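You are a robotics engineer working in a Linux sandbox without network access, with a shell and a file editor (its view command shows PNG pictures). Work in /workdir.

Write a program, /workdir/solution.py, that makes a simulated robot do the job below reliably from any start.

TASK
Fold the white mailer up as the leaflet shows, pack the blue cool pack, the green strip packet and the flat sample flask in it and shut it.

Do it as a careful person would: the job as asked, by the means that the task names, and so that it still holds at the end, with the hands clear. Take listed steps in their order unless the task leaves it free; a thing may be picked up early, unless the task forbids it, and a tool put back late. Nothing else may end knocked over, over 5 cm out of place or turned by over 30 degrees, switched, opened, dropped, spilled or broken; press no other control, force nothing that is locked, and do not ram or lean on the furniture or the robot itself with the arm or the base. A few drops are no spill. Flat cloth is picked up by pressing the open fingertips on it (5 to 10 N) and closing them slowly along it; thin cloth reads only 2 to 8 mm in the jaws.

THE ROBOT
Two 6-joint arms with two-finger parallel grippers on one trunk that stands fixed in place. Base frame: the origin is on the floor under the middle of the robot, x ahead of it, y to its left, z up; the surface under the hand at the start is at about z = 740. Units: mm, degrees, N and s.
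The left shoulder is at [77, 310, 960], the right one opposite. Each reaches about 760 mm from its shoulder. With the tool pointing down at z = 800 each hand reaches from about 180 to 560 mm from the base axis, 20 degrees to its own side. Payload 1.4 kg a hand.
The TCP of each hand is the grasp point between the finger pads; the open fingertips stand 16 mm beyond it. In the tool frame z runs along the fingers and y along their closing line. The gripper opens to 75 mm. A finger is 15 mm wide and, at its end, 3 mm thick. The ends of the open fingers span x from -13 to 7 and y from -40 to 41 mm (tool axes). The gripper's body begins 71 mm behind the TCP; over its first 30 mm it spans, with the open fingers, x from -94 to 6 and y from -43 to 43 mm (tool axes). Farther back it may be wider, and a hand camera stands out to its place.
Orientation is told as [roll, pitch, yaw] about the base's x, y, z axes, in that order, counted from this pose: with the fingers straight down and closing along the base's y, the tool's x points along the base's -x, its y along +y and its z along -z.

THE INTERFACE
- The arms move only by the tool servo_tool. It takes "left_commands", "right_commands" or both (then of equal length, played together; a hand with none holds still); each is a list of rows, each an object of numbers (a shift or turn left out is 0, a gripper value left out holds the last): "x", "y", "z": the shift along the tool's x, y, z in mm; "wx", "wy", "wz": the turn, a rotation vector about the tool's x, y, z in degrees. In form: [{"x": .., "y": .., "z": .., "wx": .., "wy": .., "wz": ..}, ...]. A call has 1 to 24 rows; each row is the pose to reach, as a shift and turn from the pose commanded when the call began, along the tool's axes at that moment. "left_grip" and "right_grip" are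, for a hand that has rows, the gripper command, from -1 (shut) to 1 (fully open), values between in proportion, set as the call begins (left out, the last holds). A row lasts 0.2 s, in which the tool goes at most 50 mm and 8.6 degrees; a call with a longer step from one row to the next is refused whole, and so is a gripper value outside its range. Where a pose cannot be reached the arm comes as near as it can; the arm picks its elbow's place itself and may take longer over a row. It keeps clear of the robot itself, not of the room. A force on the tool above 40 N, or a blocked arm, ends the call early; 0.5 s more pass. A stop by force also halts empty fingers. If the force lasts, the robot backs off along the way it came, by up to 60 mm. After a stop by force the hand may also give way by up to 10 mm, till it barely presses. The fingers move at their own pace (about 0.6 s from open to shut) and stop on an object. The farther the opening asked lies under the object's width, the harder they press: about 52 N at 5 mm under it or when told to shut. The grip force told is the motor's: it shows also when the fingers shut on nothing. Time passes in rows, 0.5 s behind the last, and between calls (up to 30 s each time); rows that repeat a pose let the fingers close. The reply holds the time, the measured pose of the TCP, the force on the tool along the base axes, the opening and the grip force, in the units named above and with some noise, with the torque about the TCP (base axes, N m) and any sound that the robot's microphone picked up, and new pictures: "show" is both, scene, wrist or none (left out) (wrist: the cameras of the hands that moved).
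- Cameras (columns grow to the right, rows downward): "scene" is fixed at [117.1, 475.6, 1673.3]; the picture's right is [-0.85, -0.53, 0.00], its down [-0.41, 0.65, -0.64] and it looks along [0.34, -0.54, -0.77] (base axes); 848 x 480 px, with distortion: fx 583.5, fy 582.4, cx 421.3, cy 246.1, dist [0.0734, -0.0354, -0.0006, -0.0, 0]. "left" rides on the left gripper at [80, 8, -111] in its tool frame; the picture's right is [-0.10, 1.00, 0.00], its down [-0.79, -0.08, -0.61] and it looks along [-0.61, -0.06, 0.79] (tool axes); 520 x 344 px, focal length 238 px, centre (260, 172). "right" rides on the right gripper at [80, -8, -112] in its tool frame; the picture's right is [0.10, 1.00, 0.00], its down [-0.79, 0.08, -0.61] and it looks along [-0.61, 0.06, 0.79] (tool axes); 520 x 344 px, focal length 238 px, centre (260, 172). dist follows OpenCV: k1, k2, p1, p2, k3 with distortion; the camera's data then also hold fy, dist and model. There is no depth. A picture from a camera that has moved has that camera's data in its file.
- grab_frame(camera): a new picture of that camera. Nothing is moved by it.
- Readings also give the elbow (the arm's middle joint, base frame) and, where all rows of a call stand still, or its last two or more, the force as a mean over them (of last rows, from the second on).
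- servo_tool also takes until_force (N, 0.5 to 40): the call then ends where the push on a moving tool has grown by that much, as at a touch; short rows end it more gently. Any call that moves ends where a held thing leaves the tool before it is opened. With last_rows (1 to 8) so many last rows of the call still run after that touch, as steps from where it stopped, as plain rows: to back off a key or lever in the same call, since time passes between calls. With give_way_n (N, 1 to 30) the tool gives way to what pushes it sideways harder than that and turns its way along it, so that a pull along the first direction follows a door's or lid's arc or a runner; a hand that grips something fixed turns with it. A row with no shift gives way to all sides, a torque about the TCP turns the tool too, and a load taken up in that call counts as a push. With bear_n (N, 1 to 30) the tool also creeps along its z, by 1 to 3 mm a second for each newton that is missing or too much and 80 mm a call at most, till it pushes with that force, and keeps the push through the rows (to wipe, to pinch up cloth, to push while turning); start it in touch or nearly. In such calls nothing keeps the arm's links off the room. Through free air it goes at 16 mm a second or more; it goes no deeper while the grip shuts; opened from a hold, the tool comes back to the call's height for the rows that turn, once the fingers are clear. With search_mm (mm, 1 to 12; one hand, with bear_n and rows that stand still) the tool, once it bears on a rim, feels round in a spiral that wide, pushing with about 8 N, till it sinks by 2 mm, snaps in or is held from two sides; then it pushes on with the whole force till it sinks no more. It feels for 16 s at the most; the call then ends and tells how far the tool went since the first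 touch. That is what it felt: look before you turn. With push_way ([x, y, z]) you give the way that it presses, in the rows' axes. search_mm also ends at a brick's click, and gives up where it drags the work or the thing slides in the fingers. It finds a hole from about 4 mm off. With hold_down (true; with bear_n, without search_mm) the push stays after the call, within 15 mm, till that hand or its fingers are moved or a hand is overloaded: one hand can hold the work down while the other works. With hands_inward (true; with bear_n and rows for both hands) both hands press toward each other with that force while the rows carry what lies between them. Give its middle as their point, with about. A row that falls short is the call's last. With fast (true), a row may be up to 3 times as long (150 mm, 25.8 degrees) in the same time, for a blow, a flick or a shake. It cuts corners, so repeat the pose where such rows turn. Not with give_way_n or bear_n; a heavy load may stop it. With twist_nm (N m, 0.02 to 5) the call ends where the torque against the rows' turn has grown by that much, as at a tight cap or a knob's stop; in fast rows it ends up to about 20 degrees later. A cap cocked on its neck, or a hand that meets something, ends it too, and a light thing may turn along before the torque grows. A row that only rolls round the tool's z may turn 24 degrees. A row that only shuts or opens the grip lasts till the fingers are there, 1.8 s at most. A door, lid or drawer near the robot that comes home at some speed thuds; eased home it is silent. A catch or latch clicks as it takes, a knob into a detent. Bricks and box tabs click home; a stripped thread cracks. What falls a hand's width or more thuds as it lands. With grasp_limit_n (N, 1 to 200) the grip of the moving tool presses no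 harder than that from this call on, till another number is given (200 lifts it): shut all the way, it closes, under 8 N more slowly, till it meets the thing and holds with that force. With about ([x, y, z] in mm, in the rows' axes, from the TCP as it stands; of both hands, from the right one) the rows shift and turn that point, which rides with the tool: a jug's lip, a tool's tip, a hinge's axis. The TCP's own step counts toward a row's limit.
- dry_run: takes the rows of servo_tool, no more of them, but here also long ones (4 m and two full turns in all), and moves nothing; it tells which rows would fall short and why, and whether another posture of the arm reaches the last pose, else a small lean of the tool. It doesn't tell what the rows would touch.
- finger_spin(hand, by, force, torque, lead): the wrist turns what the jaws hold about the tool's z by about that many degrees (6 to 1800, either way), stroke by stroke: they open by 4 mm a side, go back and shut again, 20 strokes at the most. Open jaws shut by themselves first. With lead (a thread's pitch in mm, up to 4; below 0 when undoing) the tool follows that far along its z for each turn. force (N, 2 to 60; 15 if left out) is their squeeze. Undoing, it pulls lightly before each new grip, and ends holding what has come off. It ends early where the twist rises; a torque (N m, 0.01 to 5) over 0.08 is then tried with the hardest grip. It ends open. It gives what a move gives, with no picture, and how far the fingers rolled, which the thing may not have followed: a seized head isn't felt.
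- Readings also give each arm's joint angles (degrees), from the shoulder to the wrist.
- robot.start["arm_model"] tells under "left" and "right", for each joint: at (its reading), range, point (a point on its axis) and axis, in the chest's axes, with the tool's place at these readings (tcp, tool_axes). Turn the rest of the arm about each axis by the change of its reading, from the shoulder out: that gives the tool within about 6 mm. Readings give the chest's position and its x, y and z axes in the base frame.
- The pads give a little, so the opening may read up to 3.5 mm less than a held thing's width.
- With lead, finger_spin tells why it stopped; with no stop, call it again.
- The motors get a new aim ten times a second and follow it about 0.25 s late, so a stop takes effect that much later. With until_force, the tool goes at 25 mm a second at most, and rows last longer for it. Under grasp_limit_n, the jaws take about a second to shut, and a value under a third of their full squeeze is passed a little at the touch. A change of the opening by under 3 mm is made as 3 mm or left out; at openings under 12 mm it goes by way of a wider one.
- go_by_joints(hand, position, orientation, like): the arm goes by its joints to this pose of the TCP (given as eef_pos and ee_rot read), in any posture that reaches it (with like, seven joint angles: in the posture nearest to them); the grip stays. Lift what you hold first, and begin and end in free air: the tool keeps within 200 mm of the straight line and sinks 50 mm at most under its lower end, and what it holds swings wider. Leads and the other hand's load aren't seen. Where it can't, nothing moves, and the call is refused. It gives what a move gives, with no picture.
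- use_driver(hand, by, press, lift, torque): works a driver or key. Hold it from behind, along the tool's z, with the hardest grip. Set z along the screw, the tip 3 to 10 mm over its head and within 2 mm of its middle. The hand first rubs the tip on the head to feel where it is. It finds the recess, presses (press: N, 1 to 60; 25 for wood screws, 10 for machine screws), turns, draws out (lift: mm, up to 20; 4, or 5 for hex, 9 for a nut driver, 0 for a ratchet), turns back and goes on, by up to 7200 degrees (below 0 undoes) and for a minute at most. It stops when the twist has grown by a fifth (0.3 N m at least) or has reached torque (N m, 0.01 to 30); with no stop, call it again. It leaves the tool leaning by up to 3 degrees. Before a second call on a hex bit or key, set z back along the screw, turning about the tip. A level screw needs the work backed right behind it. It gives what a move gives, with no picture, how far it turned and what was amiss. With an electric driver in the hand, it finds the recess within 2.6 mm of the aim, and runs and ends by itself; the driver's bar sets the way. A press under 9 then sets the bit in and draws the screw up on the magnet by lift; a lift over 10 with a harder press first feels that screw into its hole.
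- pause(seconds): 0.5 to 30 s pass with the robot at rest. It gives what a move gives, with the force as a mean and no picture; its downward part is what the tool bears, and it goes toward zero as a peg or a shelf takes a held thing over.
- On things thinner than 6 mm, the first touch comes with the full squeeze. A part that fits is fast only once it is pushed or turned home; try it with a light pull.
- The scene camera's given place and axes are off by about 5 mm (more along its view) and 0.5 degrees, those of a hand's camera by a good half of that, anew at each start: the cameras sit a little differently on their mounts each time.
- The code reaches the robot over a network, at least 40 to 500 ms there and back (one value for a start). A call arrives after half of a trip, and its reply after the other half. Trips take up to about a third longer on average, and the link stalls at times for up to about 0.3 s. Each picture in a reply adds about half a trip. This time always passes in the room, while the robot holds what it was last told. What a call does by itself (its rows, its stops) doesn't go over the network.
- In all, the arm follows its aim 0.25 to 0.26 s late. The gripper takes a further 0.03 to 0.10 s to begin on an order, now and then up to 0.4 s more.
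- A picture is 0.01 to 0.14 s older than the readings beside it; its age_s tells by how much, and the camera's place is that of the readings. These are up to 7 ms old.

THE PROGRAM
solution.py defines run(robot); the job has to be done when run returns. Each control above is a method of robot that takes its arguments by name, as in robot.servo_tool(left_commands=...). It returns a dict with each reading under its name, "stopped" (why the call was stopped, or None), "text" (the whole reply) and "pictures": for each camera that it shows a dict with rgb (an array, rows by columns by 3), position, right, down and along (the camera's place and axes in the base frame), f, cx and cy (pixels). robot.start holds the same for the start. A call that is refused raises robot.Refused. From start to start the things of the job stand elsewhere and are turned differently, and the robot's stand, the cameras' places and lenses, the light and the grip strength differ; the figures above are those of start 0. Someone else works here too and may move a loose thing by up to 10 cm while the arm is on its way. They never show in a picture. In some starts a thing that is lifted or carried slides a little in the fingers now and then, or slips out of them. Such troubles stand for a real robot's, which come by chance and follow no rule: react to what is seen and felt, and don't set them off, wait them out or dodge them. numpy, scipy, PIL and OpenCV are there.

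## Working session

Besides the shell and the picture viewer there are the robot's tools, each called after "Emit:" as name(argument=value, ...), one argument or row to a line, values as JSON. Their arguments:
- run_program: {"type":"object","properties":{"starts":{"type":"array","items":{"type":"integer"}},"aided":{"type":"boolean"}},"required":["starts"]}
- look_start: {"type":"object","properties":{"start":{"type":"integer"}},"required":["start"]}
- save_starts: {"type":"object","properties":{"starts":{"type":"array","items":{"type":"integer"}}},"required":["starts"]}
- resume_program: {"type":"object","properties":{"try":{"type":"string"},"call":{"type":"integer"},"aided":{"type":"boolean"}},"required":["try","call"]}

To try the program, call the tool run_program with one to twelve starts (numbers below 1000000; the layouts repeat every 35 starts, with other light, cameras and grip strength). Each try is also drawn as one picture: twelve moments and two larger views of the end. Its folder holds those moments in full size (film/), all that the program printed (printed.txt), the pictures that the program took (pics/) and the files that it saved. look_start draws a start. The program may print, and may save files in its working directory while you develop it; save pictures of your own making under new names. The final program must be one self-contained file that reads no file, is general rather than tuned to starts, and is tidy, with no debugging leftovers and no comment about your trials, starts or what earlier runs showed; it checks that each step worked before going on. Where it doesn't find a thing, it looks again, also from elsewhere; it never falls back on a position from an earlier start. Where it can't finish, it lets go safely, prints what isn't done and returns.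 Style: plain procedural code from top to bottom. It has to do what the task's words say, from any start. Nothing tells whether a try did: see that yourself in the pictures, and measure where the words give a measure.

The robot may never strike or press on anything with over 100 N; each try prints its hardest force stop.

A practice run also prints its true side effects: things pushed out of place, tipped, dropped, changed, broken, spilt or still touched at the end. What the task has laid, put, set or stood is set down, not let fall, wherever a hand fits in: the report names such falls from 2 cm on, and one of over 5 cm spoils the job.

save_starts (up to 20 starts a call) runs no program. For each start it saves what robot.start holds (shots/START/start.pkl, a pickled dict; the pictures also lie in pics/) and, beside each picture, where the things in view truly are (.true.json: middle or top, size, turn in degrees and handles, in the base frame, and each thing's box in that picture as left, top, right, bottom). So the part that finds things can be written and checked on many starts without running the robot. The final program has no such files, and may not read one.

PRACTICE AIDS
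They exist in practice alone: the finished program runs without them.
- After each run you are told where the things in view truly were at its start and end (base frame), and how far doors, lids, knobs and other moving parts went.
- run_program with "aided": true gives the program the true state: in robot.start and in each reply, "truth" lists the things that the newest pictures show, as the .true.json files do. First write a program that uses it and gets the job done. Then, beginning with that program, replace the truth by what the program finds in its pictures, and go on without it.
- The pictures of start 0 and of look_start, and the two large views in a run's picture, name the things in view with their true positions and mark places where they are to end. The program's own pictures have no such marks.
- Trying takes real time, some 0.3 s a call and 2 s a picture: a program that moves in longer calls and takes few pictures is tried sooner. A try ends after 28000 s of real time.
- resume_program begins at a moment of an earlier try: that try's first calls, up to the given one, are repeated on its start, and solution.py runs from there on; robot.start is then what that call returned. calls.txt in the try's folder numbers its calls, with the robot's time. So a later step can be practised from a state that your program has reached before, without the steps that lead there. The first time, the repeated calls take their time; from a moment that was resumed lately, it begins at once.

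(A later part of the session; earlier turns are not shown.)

```bash
cd /workdir/dev && for f in x4.py x7.py x8.py x10.py x12.py; do echo "#### $f"; cat $f; done
```

```text
#### x4.py
def pad_of(R, heading, opening):
    """The tip of the finger whose pad faces a heading."""
    return vec(0, -opening / 2 * np.sign(R[:, 1] @ (cos(heading), sin(heading), 0)), 16)


def landing(w, height=60):
    """From above down to a waypoint, whose force comes only after the touch."""
    return [raised(w, height, 70), raised(w, 10, 30), raised(w, -1, 12), w._replace(step=20)]


def prise(hand, name, x, y, heading, roll, top, squeeze=9, press=17):
    """Lifts a flat panel: one fingertip stands behind its hinge, the other grips its edge, and the hand tips over."""
    axis, inward = vec(*PANELS[name].axis, 0), vec(cos(heading), sin(heading), 0)
    R = leaning(heading, 3, roll)
    foot = vec(x, y, CARD) + inward * 69
    move({hand: landing(box_way(foot, R, (0, 0, -press), pad_of(R, heading + 180, 75)))}, {hand: 75})
    move({}, {hand: 0}, grasp_limit_n=squeeze)
    heel = pad_of(R, heading + 180, width(hand))
    for ts in ((5, 10), (15,), (20,), (25,), (top,)):
        move({hand: [box_way(foot, turn(axis * t) @ R, (0, 0, -press), heel, step=12) for t in ts]})
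    move({hand: [raised(S.aim[hand], 0), raised(S.aim[hand], 60)]}, {hand: 75}, grasp_limit_n=200)


def sweep_back(t, rs):
    T = (3, 45, 70, 90, 110, 125, 155)
    r = np.interp(t, T, (190, 190, *rs, 55))
    x = np.interp(t, T, (-60, -60, -55, -50, -40, -30, -30))
    R = leaning(np.interp(t, T, (0, 0, -10, -25, -30, -30, -30)), np.interp(t, T, (55, 50, 45, 40, 35, 30, 30)), 90)
    at = on_panel('back', x, 54 + r, {'back': t}, -np.interp(t, (30, 90), (22, 6)))
    return box_way(at, R, rx(t) @ vec(0, 0, np.interp(t, (3, 15, 150), (0, 290, 400)) / r), step=30)


def sweep_front(t):
    at = on_panel('front', 15, -54 - np.interp(t, (20, 60), (54, 50)), {'front': t}, -4)
    return box_way(at, leaning(100, np.interp(t, (20, 90, 150), (52, 50, 35)), -90), rx(-t) @ vec(0, 0, np.interp(t, (20, 45, 150), (0, 5.5, 7.5))), step=15)


def run(robot):
    setup(robot)
    D.verbose = False
    survey()
    S.edge = 230
    move({h: [home(h)] for h in NAME})
    slide_to(vec(415, 5, -42), list(PANELS))
    if DRY: S.box = vec(415, 5, -42)
    save('slid')
    D.verbose = True
    rs = [(185, 150, 110, 80), (190, 190, 150, 100)][START // 35 % 2]
    move({RIGHT: [home(RIGHT)]})
    prise(LEFT, 'front', -30, -117, 90, -90, 32, *[(12, 20), (15, 22)][START // 35 % 2])
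    save('front1')
    if not DRY and tfolds()['front'] < 2: return
    R = leaning(90, 55, -90)
    pad = pad_of(R, 90, 25)
    move({LEFT: landing(box_way((0, -22, CARD), leaning(-30, 42, 70), (0, 0, -13))), RIGHT: landing(box_way((25, -126, 1), R, (0, 0, -2), pad))}, {LEFT: 0, RIGHT: 25})
    move({RIGHT: [box_way((25, -114, 1), R, (0, 2, -3), pad, 12)]})
    move({RIGHT: [box_way((25, -102, 1), R, (0, 4, -1), pad, 12)]})
    for ts in ((15, 30), (42, 55)):
        move({RIGHT: [box_way(on_panel('front', 25, -102, {'front': t}, -2), R, rx(-t) @ vec(0, 1, 5), pad, 15) for t in ts]})
    move({RIGHT: [box_way((25, -105, 25), R, point=pad), box_way((25, -140, 45), R, point=pad), box_way((25, -140, 80), leaning(90, 30, -90))], LEFT: [raised(S.aim[LEFT], 0), raised(S.aim[LEFT], 80)]})
    save('front2a')
    press = box_way((20, -98, CARD), leaning(90, 15, -90), step=12)
    under = box_way((-60, 244, 22), leaning(0, 55, 90))
    beside = box_way((-135, 244, 30), leaning(0, 55, 90))
    move({LEFT: [raised(S.aim[LEFT], 40), raised(beside, 70, 70), beside]}, {LEFT: 0})
    move({RIGHT: landing(pushing(press, 0, 0, -7))}, {RIGHT: 0})
    scene()
    move({LEFT: [under]})
    hold = box_way((-30, -5, CARD), leaning(90, 38, 90), step=12)
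    move({RIGHT: [raised(press, 0), raised(press, 50, 30)] + landing(pushing(hold, 0, 0, -13), 50)})
    scene()
    save('under')
    if not DRY and tfolds()['back'] < 3: return
    for ts in ((20, 30, 45), (58, 70, 80, 90), (100, 110, 118)):
        move({LEFT: [sweep_back(t, rs) for t in ts]})
    scene()
    move({LEFT: [pushing(sweep_back(120, rs), 0, -2, -5)]})
    move({RIGHT: [raised(hold, 0), box_way((-10, -90, 85), leaning(90, 42, 70)), box_way((80, -150, 90), leaning(90, 15, 60))]})
    for ts in ((130, 140), (150,), (158,)):
        move({LEFT: [pushing(sweep_back(t, rs), 0, -1, -6.5) for t in ts]})
    scene()
    move({LEFT: [pushing(sweep_back(t, rs), 0, 0, -3) for t in (140, 120)] + [raised(sweep_back(t, rs), 0) for t in (100, 80)] + [box_way((-220, 100, 150), leaning(0, 30, 90))]})
    scene()
    save('back2')
    hold = box_way((-50, 0, CARD), leaning(0, 30, 0), step=12)
    land = box_way((15, -128, 0), sweep_front(20).R if False else leaning(100, 52, -90), step=12)
    move({LEFT: [box_way((-220, -40, 120), leaning(0, 30, 0), step=70), *landing(pushing(hold, 0, 0, -14), 80)], RIGHT: landing(raised(land, 3))})
    for ts in ((20,), (30, 45, 60), (75, 90), (105, 120)):
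        move({RIGHT: [sweep_front(t) for t in ts]})
    scene()
    move({RIGHT: [pushing(sweep_front(122), 0, 3, -7)]})
    move({LEFT: [raised(hold, 0), box_way((-110, 0, 100), leaning(0, 30, 0))]})
    for ts in ((132, 142), (150,), (158,)):
        move({RIGHT: [pushing(sweep_front(t), 0, 1, -8) for t in ts]})
    move({RIGHT: [pushing(sweep_front(t), 0, 0, -3) for t in (140, 120)] + [raised(sweep_front(t), 0) for t in (100, 80)] + [box_way((15, -150, 90), leaning(100, 30, -90))]})
    scene()
    save('front2')
#### x7.py
def sync():
    if not DRY:
        S.box = tbox(); S.folds.update(tfolds())


def roll_front(t, lift=0, press=5):
    return box_way(on_panel('front', 25, -84, {'front': t}) + (0, 0, lift), leaning(90, 90 - t, -90), (0, 0, -press), step=30)


def push_front(t, force=0):
    R = leaning(90, np.interp(t, (100, 140), (0, 25)), -90)
    at = on_panel('front', 25, -54 - np.interp(t, (110, 150), (42, 50)), {'front': t}, -2)
    return box_way(at, R, rx(-t) @ vec(0, -.3 * (t < 130), 1) * force, pad_of(R, 90, 45), 25)


def sweep_back(t):
    T = (3, 45, 70, 90, 105, 120, 160)
    r = np.interp(t, T, (190, 190, 180, 130, 90, 58, 55))
    x = np.interp(t, T, (-60, -60, -55, -45, -35, -30, -30))
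    R = leaning(np.interp(t, T, (0, 0, -10, -30, -40, -45, -45)), np.interp(t, T, (55, 50, 45, 42, 40, 40, 40)), 90)
    at = on_panel('back', x, 54 + r, {'back': t}, -np.interp(t, (30, 90), (22, 5)))
    return box_way(at, R, rx(t) @ vec(0, 0, np.interp(t, (3, 15, 120, 135), (0, 290, 300, 550)) / r), step=30)


def pinch_way(hand, force=0):
    return box_way((hand * 35, -56, 35), leaning(90 + 90 * hand, 35, 0), (0, 0, -force))


def pinch_front(hand):
    w = pinch_way(hand)
    move({hand: [raised(w, 80, 70), raised(w, 40), w._replace(step=25)]}, {hand: 50})
    move({}, {hand: 0})


def let_go(hand):
    move({hand: [raised(S.aim[hand], 0)]}, {hand: 50}, dwell=1)
    move({hand: [raised(S.aim[hand], 70)]})


def ear_way(name, side, e):
    folds = {**S.folds, (name, side): e}
    y = 84 if name == 'back ear' else -84
    R = leaning(90 + side * 60, 60, -side * 90) if y > 0 else leaning(90 + side * 65, 45, -side * 120)
    return box_way(on_panel((name, side), side * 131, y, folds, -7), R, step=25)


def fold_ears(side):
    for name, y in (('back ear', 100), ('front ear', -95)):
        R = rz(-S.box[2]) @ ear_way(name, side, 0).R
        move({side: [box_way((side * 200, y * .8, 110), R, step=70), box_way((side * 165, y, 45), R), ear_way(name, side, -50)]}, {side: 0})
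        sweep(side, (name, side), lambda e: ear_way(name, side, e), (-50, -15, 20, 55, 85, 115), 6)
        scene()
        w = ear_way(name, side, 80)
        move({side: [raised(w, 0), raised(w._replace(at=w.at - w.R[:, 2] * 90), 20)]})
        if not DRY: S.folds.update(tfolds())


def side_way(side, u, z, lean, cone, opening=0, force=(0, 0), y=0, step=25):
    R = ry(side * lean) @ leaning(90, cone, 0)
    return box_way((side * u, y, z), R, (side * force[0], 0, force[1]), pad_of(R, 90 + 90 * side, -opening), step)


def run(robot):
    setup(robot, ('023_start27', 38))
    sync()
    hold = box_way((20, 62, CARD), leaning(-40, 48, 90), (0, 0, -12))
    R = leaning(90, 55, -90)
    pad = pad_of(R, 90, 30)
    move({LEFT: landing(hold), RIGHT: landing(box_way((25, -128, 1), R, (0, 0, -2), pad))}, {LEFT: 0, RIGHT: 30})
    move({RIGHT: [box_way((25, -114, 1), R, (0, 2, -2), pad, 12), box_way((25, -104, 2), R, (0, 3, -.5), pad, 12)]})
    move({RIGHT: [box_way((25, -98, 22), R, (0, 1.5, 1.5), pad, 12)]})
    move({RIGHT: [box_way((25, -83, 10), R, (0, 2, 0), pad, 12)]})
    move({RIGHT: [roll_front(35)]}, {RIGHT: 0}, dwell=1)
    move({RIGHT: [roll_front(t) for t in (48, 61, 74, 88, 102)]})
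    scene()
    move({RIGHT: [push_front(108, 6)]}, {RIGHT: 45})
    sweep(RIGHT, 'front', push_front, (108, 122, 137, 150, 160, 165, 165), 24)
    scene()
    move({RIGHT: [push_front(t) for t in (150, 130, 110, 90)] + [roll_front(87, press=0)], LEFT: [raised(hold, 0), raised(hold, 60)]})
    save('front2')
    if not DRY and tfolds()['front'] < 70: return
    under = box_way((-60, 244, 22), leaning(0, 55, 90))
    beside = box_way((-135, 244, 30), leaning(0, 55, 90))
    move({LEFT: [raised(beside, 70, 70), beside]}, {RIGHT: 0})
    move({RIGHT: [roll_front(63, 25, 0)]})
    scene()
    move({LEFT: [under]})
    move({RIGHT: [roll_front(83, 0, 0)]})
    hold = box_way((-20, -8, CARD), leaning(90, 34, 90), (0, 0, -14))
    move({RIGHT: [raised(S.aim[RIGHT], 0), raised(S.aim[RIGHT], 60)]}, {RIGHT: 40})
    move({RIGHT: [raised(hold, 90), box_way((-30, 5, 40), leaning(90, 15, 90)), *landing(hold)[1:]]}, {RIGHT: 0})
    save('under')
    for ts in ((20, 30, 45, 58, 70, 80, 90), (100, 110, 120), (130, 140, 150)):
        move({LEFT: [sweep_back(t) for t in ts]})
    scene()
    move({LEFT: [pushing(sweep_back(152), 0, -2.5, -12)]})
    move({RIGHT: [raised(hold, 0), raised(hold, 8), box_way((-30, -45, 70), leaning(90, 40, 90)), box_way((0, -170, 90), leaning(90, 35, 70))]})
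    sweep(LEFT, 'back', sweep_back, (152, 160, 165, 165), 24)
    scene()
    move({LEFT: [raised(sweep_back(t), 0) for t in (155, 140, 120, 100, 80)] + [box_way((-220, 100, 150), leaning(0, 30, 90))]})
    move({LEFT: [box_way((-220, -40, 120), leaning(0, 30, 0), step=70)], RIGHT: [home(RIGHT)]})
    scene()
    save('back2')
    if not DRY and min(tfolds()['front'], tfolds()['back']) < 70: return
    sync()
    pinch_front(LEFT)
    ways = []
    for S.box in poses_between(S.box, vec(410, 0, -90), 5):
        ways.append(pinch_way(LEFT))
    move({LEFT: ways + [pinch_way(LEFT, 8)]})
    scene()
    sync()
    save('turned')
    fold_ears(RIGHT)
    save('right ears')
    let_go(LEFT)
    sync()
    move({LEFT: [box_way((-200, 0, 130), leaning(0, 35, 0))]})
    pinch_front(RIGHT)
    move({RIGHT: [raised(S.aim[RIGHT], 0), pinch_way(RIGHT, 8)]})
    sync()
    fold_ears(LEFT)
    scene()
    save('left ears')
    side = LEFT
    held = S.aim[RIGHT]
    move({RIGHT: [raised(held, 0), raised(held, 25, 15)], LEFT: [side_way(side, 255, 60, 55, 5, y=-25, step=70), side_way(side, 250, 5, 55, 5, y=-25)]})
    scene()
    move({LEFT: [side_way(side, 203, 5, 55, 5, y=-25, step=15)]})
    move({RIGHT: [raised(held, 0, 15), held]})
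    sweep(side, ('outer', side), lambda o: side_way(side, 98 + 100 * cos(o) + 4 * sin(o), 100 * sin(o), 55 - o / 12, 5 + o / 6, y=-25 + o / 4), (3, 20, 40, 60, 78, 93), 5)
    scene()
    save('up')
    sweep(side, ('outer', side), lambda a: side_way(side, 93 - 42 * sin(a), 66 + 42 * cos(a), 45, 22), (5, 25, 45, 65), 7)
    scene()
    save('over')
    move({LEFT: [side_way(side, 55, 84, 45, 25, 62, step=45)._replace(force=felt_force(side))]}, {LEFT: 62}, dwell=1)
    for a in ((51, 68, 27, 30, 56), (57, 45, 13, 32, 45), (72, 30, 4, 32, 29), (88, 26, 0, 32, 12)):
        move({LEFT: [side_way(side, *a, (-2, -2))]}, {LEFT: a[4]})
        scene()
    move({LEFT: [side_way(side, 90, 26, 0, 32, 8, (-3, -8))]}, {LEFT: 0})
    save('squeezed')
    move({LEFT: [side_way(side, 80, 26, 0, 32, 30)]}, {LEFT: 30})
    move({LEFT: [raised(S.aim[LEFT], 90)]})
    scene()
    save('rolled')
#### x8.py
def sync():
    if not DRY:
        S.box = tbox(); S.folds.update(tfolds())


def roll(t, press=5):
    return box_way(on_panel('front', -25, -84, {'front': t}), rx(90 - t) @ leaning(0, 20, 0), (0, 0, -press), step=40)


def run(robot):
    setup(robot, ('029_start27', 44))
    R = leaning(90, 40, -90)
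    move({RIGHT: [box_way(on_panel('front', 25, -84, {'front': t}), leaning(90, 90 - t, -90)) for t in (75, 50)], LEFT: [S.aim[LEFT], raised(S.aim[LEFT], 0), raised(S.aim[LEFT], 80)]})
    w = S.aim[RIGHT]
    move({RIGHT: [w._replace(at=w.at - w.R[:, 2] * 50), home(RIGHT)]}, {RIGHT: 40})
    sync()
    w = roll(60, 0)
    move({LEFT: [raised(roll(90), 90), w._replace(at=w.at - w.R[:, 2] * 55), w]}, {LEFT: 50})
    rest = 60
    for top, wait in ((135, 0), (135, 12), (147, 0), (147, 8), (160, 0)):
        move({LEFT: [roll(rest)]}, {LEFT: 0}, dwell=1)
        move({LEFT: [roll(t, np.interp(t, (130, 155), (5, 11))) for t in np.linspace(rest, top, 7)[1:]]})
        if wait:
            S.robot.pause(seconds=wait); log('waited', tline())
        rest = 70
        move({LEFT: [roll(t, 2) for t in np.linspace(top, 95, 5)[1:]]})
        move({LEFT: [roll(75, 0)]}, {LEFT: 45}, dwell=1)
    scene()
    save('front2')
#### x10.py
def sync():
    if not DRY:
        S.box = tbox(); S.folds.update(tfolds())


def roll_front(t, lift=0, press=5):
    return box_way(on_panel('front', 25, -84, {'front': t}) + (0, 0, lift), leaning(90, 90 - t, -90), (0, 0, -press), step=30)


def fork(t):
    T = (0, 25, 50, 75)
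    R = leaning(np.interp(t, T, (-15, -25, -40, -45)), np.interp(t, T, (55, 68, 85, 90)), 90)
    at = on_panel('back', np.interp(t, T, (-60, -60, -55, -50)), np.interp(t, T, (244, 240, 220, 200)), {'back': t}, np.interp(t, T, (20, -12, -4, -2)))
    return box_way(at, rx(t) @ R, rx(t) @ vec(0, 0, np.interp(t, (0, 20), (0, 1.5))), (0, 37.5, 16), step=35)


def roll_back(t, press=0):
    return box_way(on_panel('back', -50, 200, {'back': t}), rx(t - 90) @ leaning(0, 45, 0), (0, 0, -press), step=35)


def pinch_way(hand, force=0):
    return box_way((hand * 35, -56, 35), leaning(90 + 90 * hand, 35, 0), (0, 0, -force))


def pinch_front(hand):
    w = pinch_way(hand)
    move({hand: [raised(w, 80, 70), raised(w, 40), w._replace(step=25)]}, {hand: 50})
    move({}, {hand: 0})


def let_go(hand):
    move({hand: [raised(S.aim[hand], 0)]}, {hand: 50}, dwell=1)
    move({hand: [raised(S.aim[hand], 70)]})


def ear_way(name, side, e):
    folds = {**S.folds, (name, side): e}
    y = 84 if name == 'back ear' else -84
    R = leaning(90 + side * 60, 60, -side * 90) if y > 0 else leaning(90 + side * 65, 45, -side * 120)
    return box_way(on_panel((name, side), side * 131, y, folds, -7), R, step=25)


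def fold_ears(side):
    for name, y in (('back ear', 100), ('front ear', -95)):
        R = rz(-S.box[2]) @ ear_way(name, side, 0).R
        move({side: [box_way((side * 200, y * .8, 110), R, step=70), box_way((side * 165, y, 45), R), ear_way(name, side, -50)]}, {side: 0})
        sweep(side, (name, side), lambda e: ear_way(name, side, e), (-50, -15, 20, 55, 85, 115), 6)
        scene()
        w = ear_way(name, side, 80)
        move({side: [raised(w, 0), raised(w._replace(at=w.at - w.R[:, 2] * 90), 20)]})
        if not DRY: S.folds.update(tfolds())


def side_way(side, u, z, lean, cone, opening=0, force=(0, 0), y=0, step=25):
    R = ry(side * lean) @ leaning(90, cone, 0)
    return box_way((side * u, y, z), R, (side * force[0], 0, force[1]), pad_of(R, 90 + 90 * side, -opening), step)


def run(robot):
    setup(robot, ('030_start27', 70))
    sync()
    w = S.aim[LEFT]
    move({LEFT: [w._replace(at=w.at - w.R[:, 2] * 55), box_way((-150, 0, 110), leaning(0, 30, 30))]})
    w = roll_front(87, 0, 0)
    S.box = vec(450, 0, -47)
    under = fork(0)
    beside = under._replace(at=under.at + rz(S.box[2]) @ vec(-72, 20, 8))
    move({LEFT: [raised(beside, 70, 70)], RIGHT: [raised(w, 70, 70), w]}, {LEFT: 75, RIGHT: 45})
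    move({}, {RIGHT: 0})
    move({RIGHT: [roll_front(87, 0, 0), roll_front(63, 5, 0), roll_front(40, 12, 0)], LEFT: [beside]})
    move({LEFT: [under]})
    scene()
    move({RIGHT: [roll_front(83, 0, 0)]})
    hold = box_way((-5, -7, CARD), leaning(90, 18, -90), (0, 0, -13))
    move({RIGHT: [raised(S.aim[RIGHT], 0), raised(S.aim[RIGHT], 60)]}, {RIGHT: 40})
    move({RIGHT: [box_way((-5, -20, 85), leaning(90, 14, -90), step=70), box_way((-5, -10, 40), leaning(90, 14, -90)), *landing(hold)[1:]]}, {RIGHT: 0})
    save('under')
    if not DRY and tfolds()['back'] < 2: return
    sync()
    move({LEFT: [fork(t) for t in (15, 25, 38, 50)]})
    move({LEFT: [fork(t) for t in (62, 75)] + [roll_back(90)]})
    scene()
    move({}, {LEFT: 0})
    move({LEFT: [roll_back(93, 5)]})
    move({RIGHT: [raised(hold, 0), box_way((5, -15, 60), leaning(90, 18, -90)), box_way((70, -90, 150), leaning(90, 25, -90)), home(RIGHT)]})
    save('pinched')
    for ts in ((100, 108, 116), (124, 132), (139, 145)):
        move({LEFT: [roll_back(t, np.interp(t, (100, 145), (8, 6))) for t in ts]})
    scene()
    S.robot.pause(seconds=12)
    log('waited', tline())
    move({LEFT: [roll_back(t, 2) for t in (135, 120, 105, 90)]})
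    move({}, {LEFT: 50})
    w = S.aim[LEFT]
    move({LEFT: [raised(w._replace(at=w.at - w.R[:, 2] * 110), 0), box_way((-220, -40, 120), leaning(0, 30, 0), step=70)]})
    scene()
    save('back2')
    if not DRY and min(tfolds()['front'], tfolds()['back']) < 70: return
    sync()
    pinch_front(LEFT)
    ways = []
    for S.box in poses_between(S.box, vec(410, 0, -90), 5):
        ways.append(pinch_way(LEFT))
    move({LEFT: ways + [pinch_way(LEFT, 8)]})
    scene()
    sync()
    save('turned')
    fold_ears(RIGHT)
    save('right ears')
    let_go(LEFT)
    sync()
    move({LEFT: [box_way((-200, 0, 130), leaning(0, 35, 0))]})
    pinch_front(RIGHT)
    move({RIGHT: [raised(S.aim[RIGHT], 0), pinch_way(RIGHT, 8)]})
    sync()
    fold_ears(LEFT)
    scene()
    save('left ears')
    side = LEFT
    held = S.aim[RIGHT]
    move({RIGHT: [raised(held, 0), raised(held, 25, 15)], LEFT: [side_way(side, 255, 60, 55, 5, y=-25, step=70), side_way(side, 250, 5, 55, 5, y=-25)]})
    scene()
    move({LEFT: [side_way(side, 203, 5, 55, 5, y=-25, step=15)]})
    move({RIGHT: [raised(held, 0, 15), held]})
    sweep(side, ('outer', side), lambda o: side_way(side, 98 + 100 * cos(o) + 4 * sin(o), 100 * sin(o), 55 - o / 12, 5 + o / 6, y=-25 + o / 4), (3, 20, 40, 60, 78, 93), 5)
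    scene()
    save('up')
    sweep(side, ('outer', side), lambda a: side_way(side, 93 - 42 * sin(a), 66 + 42 * cos(a), 45, 22), (5, 25, 45, 65), 7)
    scene()
    save('over')
    move({LEFT: [side_way(side, 55, 84, 45, 25, 62, step=45)._replace(force=felt_force(side))]}, {LEFT: 62}, dwell=1)
    for a in ((51, 68, 27, 30, 56), (57, 45, 13, 32, 45), (72, 30, 4, 32, 29), (88, 26, 0, 32, 12)):
        move({LEFT: [side_way(side, *a, (-2, -2))]}, {LEFT: a[4]})
        scene()
    move({LEFT: [side_way(side, 90, 26, 0, 32, 8, (-3, -8))]}, {LEFT: 0})
    save('squeezed')
    move({LEFT: [side_way(side, 80, 26, 0, 32, 30)]}, {LEFT: 30})
    move({LEFT: [raised(S.aim[LEFT], 90)]})
    scene()
    save('rolled')
#### x12.py
def sync():
    if not DRY:
        S.box = tbox(); S.folds.update(tfolds())


def pinch_way(hand, x, force=0):
    return box_way((hand * x, -58, 35), rx(4) @ leaning(90 + 90 * hand, 35, 0), (0, 0, -force))


def pinch_front(hand, x):
    w = pinch_way(hand, x)
    move({hand: [raised(w, 80, 70), raised(w, 40), w._replace(step=25)]}, {hand: 50})
    move({}, {hand: 0})


def let_go(hand):
    move({hand: [raised(S.aim[hand], 0)]}, {hand: 50}, dwell=1)
    move({hand: [raised(S.aim[hand], 70)]})


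def lid_way(hand, t, press=0):
    return box_way(on_panel('back', hand * 50, 200, {'back': t}), rx(t - 90) @ leaning(90 + 90 * hand, 45, 0), (0, 0, -press), step=35)


def backed(w, by, step=45):
    return w._replace(at=w.at - w.R[:, 2] * by, force=np.zeros(3), step=step)


def back_ear(side, e):
    at = on_panel(('back ear', side), side * 128, 70, {**S.folds, ('back ear', side): e}, -5)
    return box_way((at[0], at[1], 16), leaning(90 + side * np.interp(e, (0, 60), (75, 60)), 60, -side * 90), step=25)


def front_ear(side, e, opening=60):
    R = leaning(90 + 90 * side, 35, 0)
    at = on_panel(('front ear', side), side * np.interp(e, (30, 90), (138, 127)), -80, {**S.folds, ('front ear', side): e}, -5)
    return box_way(at, R, point=pad_of(R, -90, opening), step=25)


def fold_back_ear(side):
    w = back_ear(side, -50)
    move({side: [raised(backed(w, 80), 60, 70), backed(w, 60), w]}, {side: 0})
    sweep(side, ('back ear', side), lambda e: back_ear(side, e), (-50, -10, 25, 60, 95, 125, 150, 170, 180, 180), 6)
    scene()
    S.robot.pause(seconds=2)
    w = back_ear(side, 70)
    move({side: [raised(back_ear(side, 130), 0), raised(back_ear(side, 95), 0), w, raised(backed(w, 70), 20)]})
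    if not DRY: S.folds.update(tfolds())


def fold_front_ear(side):
    w = front_ear(side, -45)
    move({side: [raised(w, 80, 70), w]}, {side: 60})
    sweep(side, ('front ear', side), lambda e: front_ear(side, e), (-45, -10, 25, 60, 95, 125), 5)
    move({side: [pinch_way(side, 66)]}, {side: 0}, dwell=2)
    move({side: [pinch_way(side, 70)]}, {side: 40})
    move({side: [raised(S.aim[side], 70)]})
    if not DRY: S.folds.update(tfolds())


def leave_lid(hand):
    move({hand: [raised(S.aim[hand], 0)]}, {hand: 60})
    move({hand: [backed(S.aim[hand], 105)]})


def side_way(side, u, z, lean, cone, opening=0, force=(0, 0), y=0, step=25):
    R = ry(side * lean) @ leaning(90, cone, 0)
    return box_way((side * u, y, z), R, (side * force[0], 0, force[1]), pad_of(R, 90 + 90 * side, -opening), step)


def roll_side(side):
    held = S.aim[-side]
    lifted = raised(held, 36, 15)
    lifted = lifted._replace(R=turn(rz(S.box[2]) @ vec(0, -side * 5, 0)) @ held.R)
    move({-side: [raised(held, 0), lifted], side: [side_way(side, 255, 60, 55, 5, y=-20, step=70), side_way(side, 250, 6, 55, 5, y=-20)]}, {side: 0})
    scene()
    move({side: [side_way(side, 200, 6, 55, 5, y=-20, step=15)]})
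    move({-side: [raised(held, 0, 15), held]})
    sweep(side, ('outer', side), lambda o: side_way(side, 98 + 100 * cos(o) + 4 * sin(o), 100 * sin(o), 55 - o / 12, 5 + o / 6, y=-20 + o / 5), (3, 20, 40, 60, 78, 93), 6)
    scene()
    save('up')
    move({side: [side_way(side, 95, 103, 45, 22, 66)._replace(force=felt_force(side))]}, {side: 66}, dwell=1)
    sweep(side, ('outer', side), lambda a: side_way(side, 93 - 42 * sin(a), 66 + 42 * cos(a), np.interp(a, (45, 115), (45, 22)), np.interp(a, (5, 90), (22, 30)), 66), (5, 25, 45, 65, 90, 112), 7)
    scene()
    save('over')
    for a in ((62, 38, 10, 32, 45), (74, 28, 4, 32, 29), (88, 24, 0, 32, 12)):
        move({side: [side_way(side, *a, (1, -2))]}, {side: a[4]})
        scene()
    move({side: [side_way(side, 90, 24, 0, 32, 8, (0, -8))]}, {side: 0}, dwell=2)
    save('squeezed')
    move({side: [side_way(side, 80, 26, 0, 32, 30)]}, {side: 30})
    move({side: [raised(S.aim[side], 90)]})
    scene()
    save('rolled')


def carry(hand, goal, way_of):
    ways = []
    for S.box in poses_between(S.box, goal, 1 + int(abs(wrap(goal[2] - S.box[2])) / 10)):
        ways.append(way_of(0))
    move({hand: ways[1:] + [way_of(1)]})
    sync()


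def run(robot):
    setup(robot, ('034_start27', 91))
    sync()
    carry(LEFT, vec(395, 0, -80), lambda k: lid_way(LEFT, 83, 10 * k))
    save('turned')
    fold_back_ear(RIGHT)
    carry(LEFT, vec(395, 0, -90), lambda k: lid_way(LEFT, 90))
    w = lid_way(RIGHT, 90)
    move({RIGHT: [box_way((230, 30, 190), leaning(175, 50, -30)), backed(w, 105), w]}, {RIGHT: 60})
    move({}, {RIGHT: 0})
    leave_lid(LEFT)
    carry(RIGHT, vec(395, 0, -100), lambda k: lid_way(RIGHT, 83, 10 * k))
    fold_back_ear(LEFT)
    save('back ears')
    carry(RIGHT, vec(400, 0, -90), lambda k: lid_way(RIGHT, 89))
    move({LEFT: [box_way((-200, -20, 120), leaning(0, 35, 0))]})
    leave_lid(RIGHT)
    sync()
    pinch_front(LEFT, 55)
    move({LEFT: [pinch_way(LEFT, 55, 8)]})
    sync()
    fold_front_ear(RIGHT)
    let_go(LEFT)
    sync()
    move({LEFT: [box_way((-200, -40, 130), leaning(0, 35, 0))]})
    pinch_front(RIGHT, 50)
    move({RIGHT: [pinch_way(RIGHT, 50, 8)]})
    sync()
    fold_front_ear(LEFT)
    scene()
    save('ears')
    if not DRY and min(tfolds()[n, LEFT] for n in ('front ear', 'back ear')) < 60: return
    sync()
    roll_side(LEFT)
```

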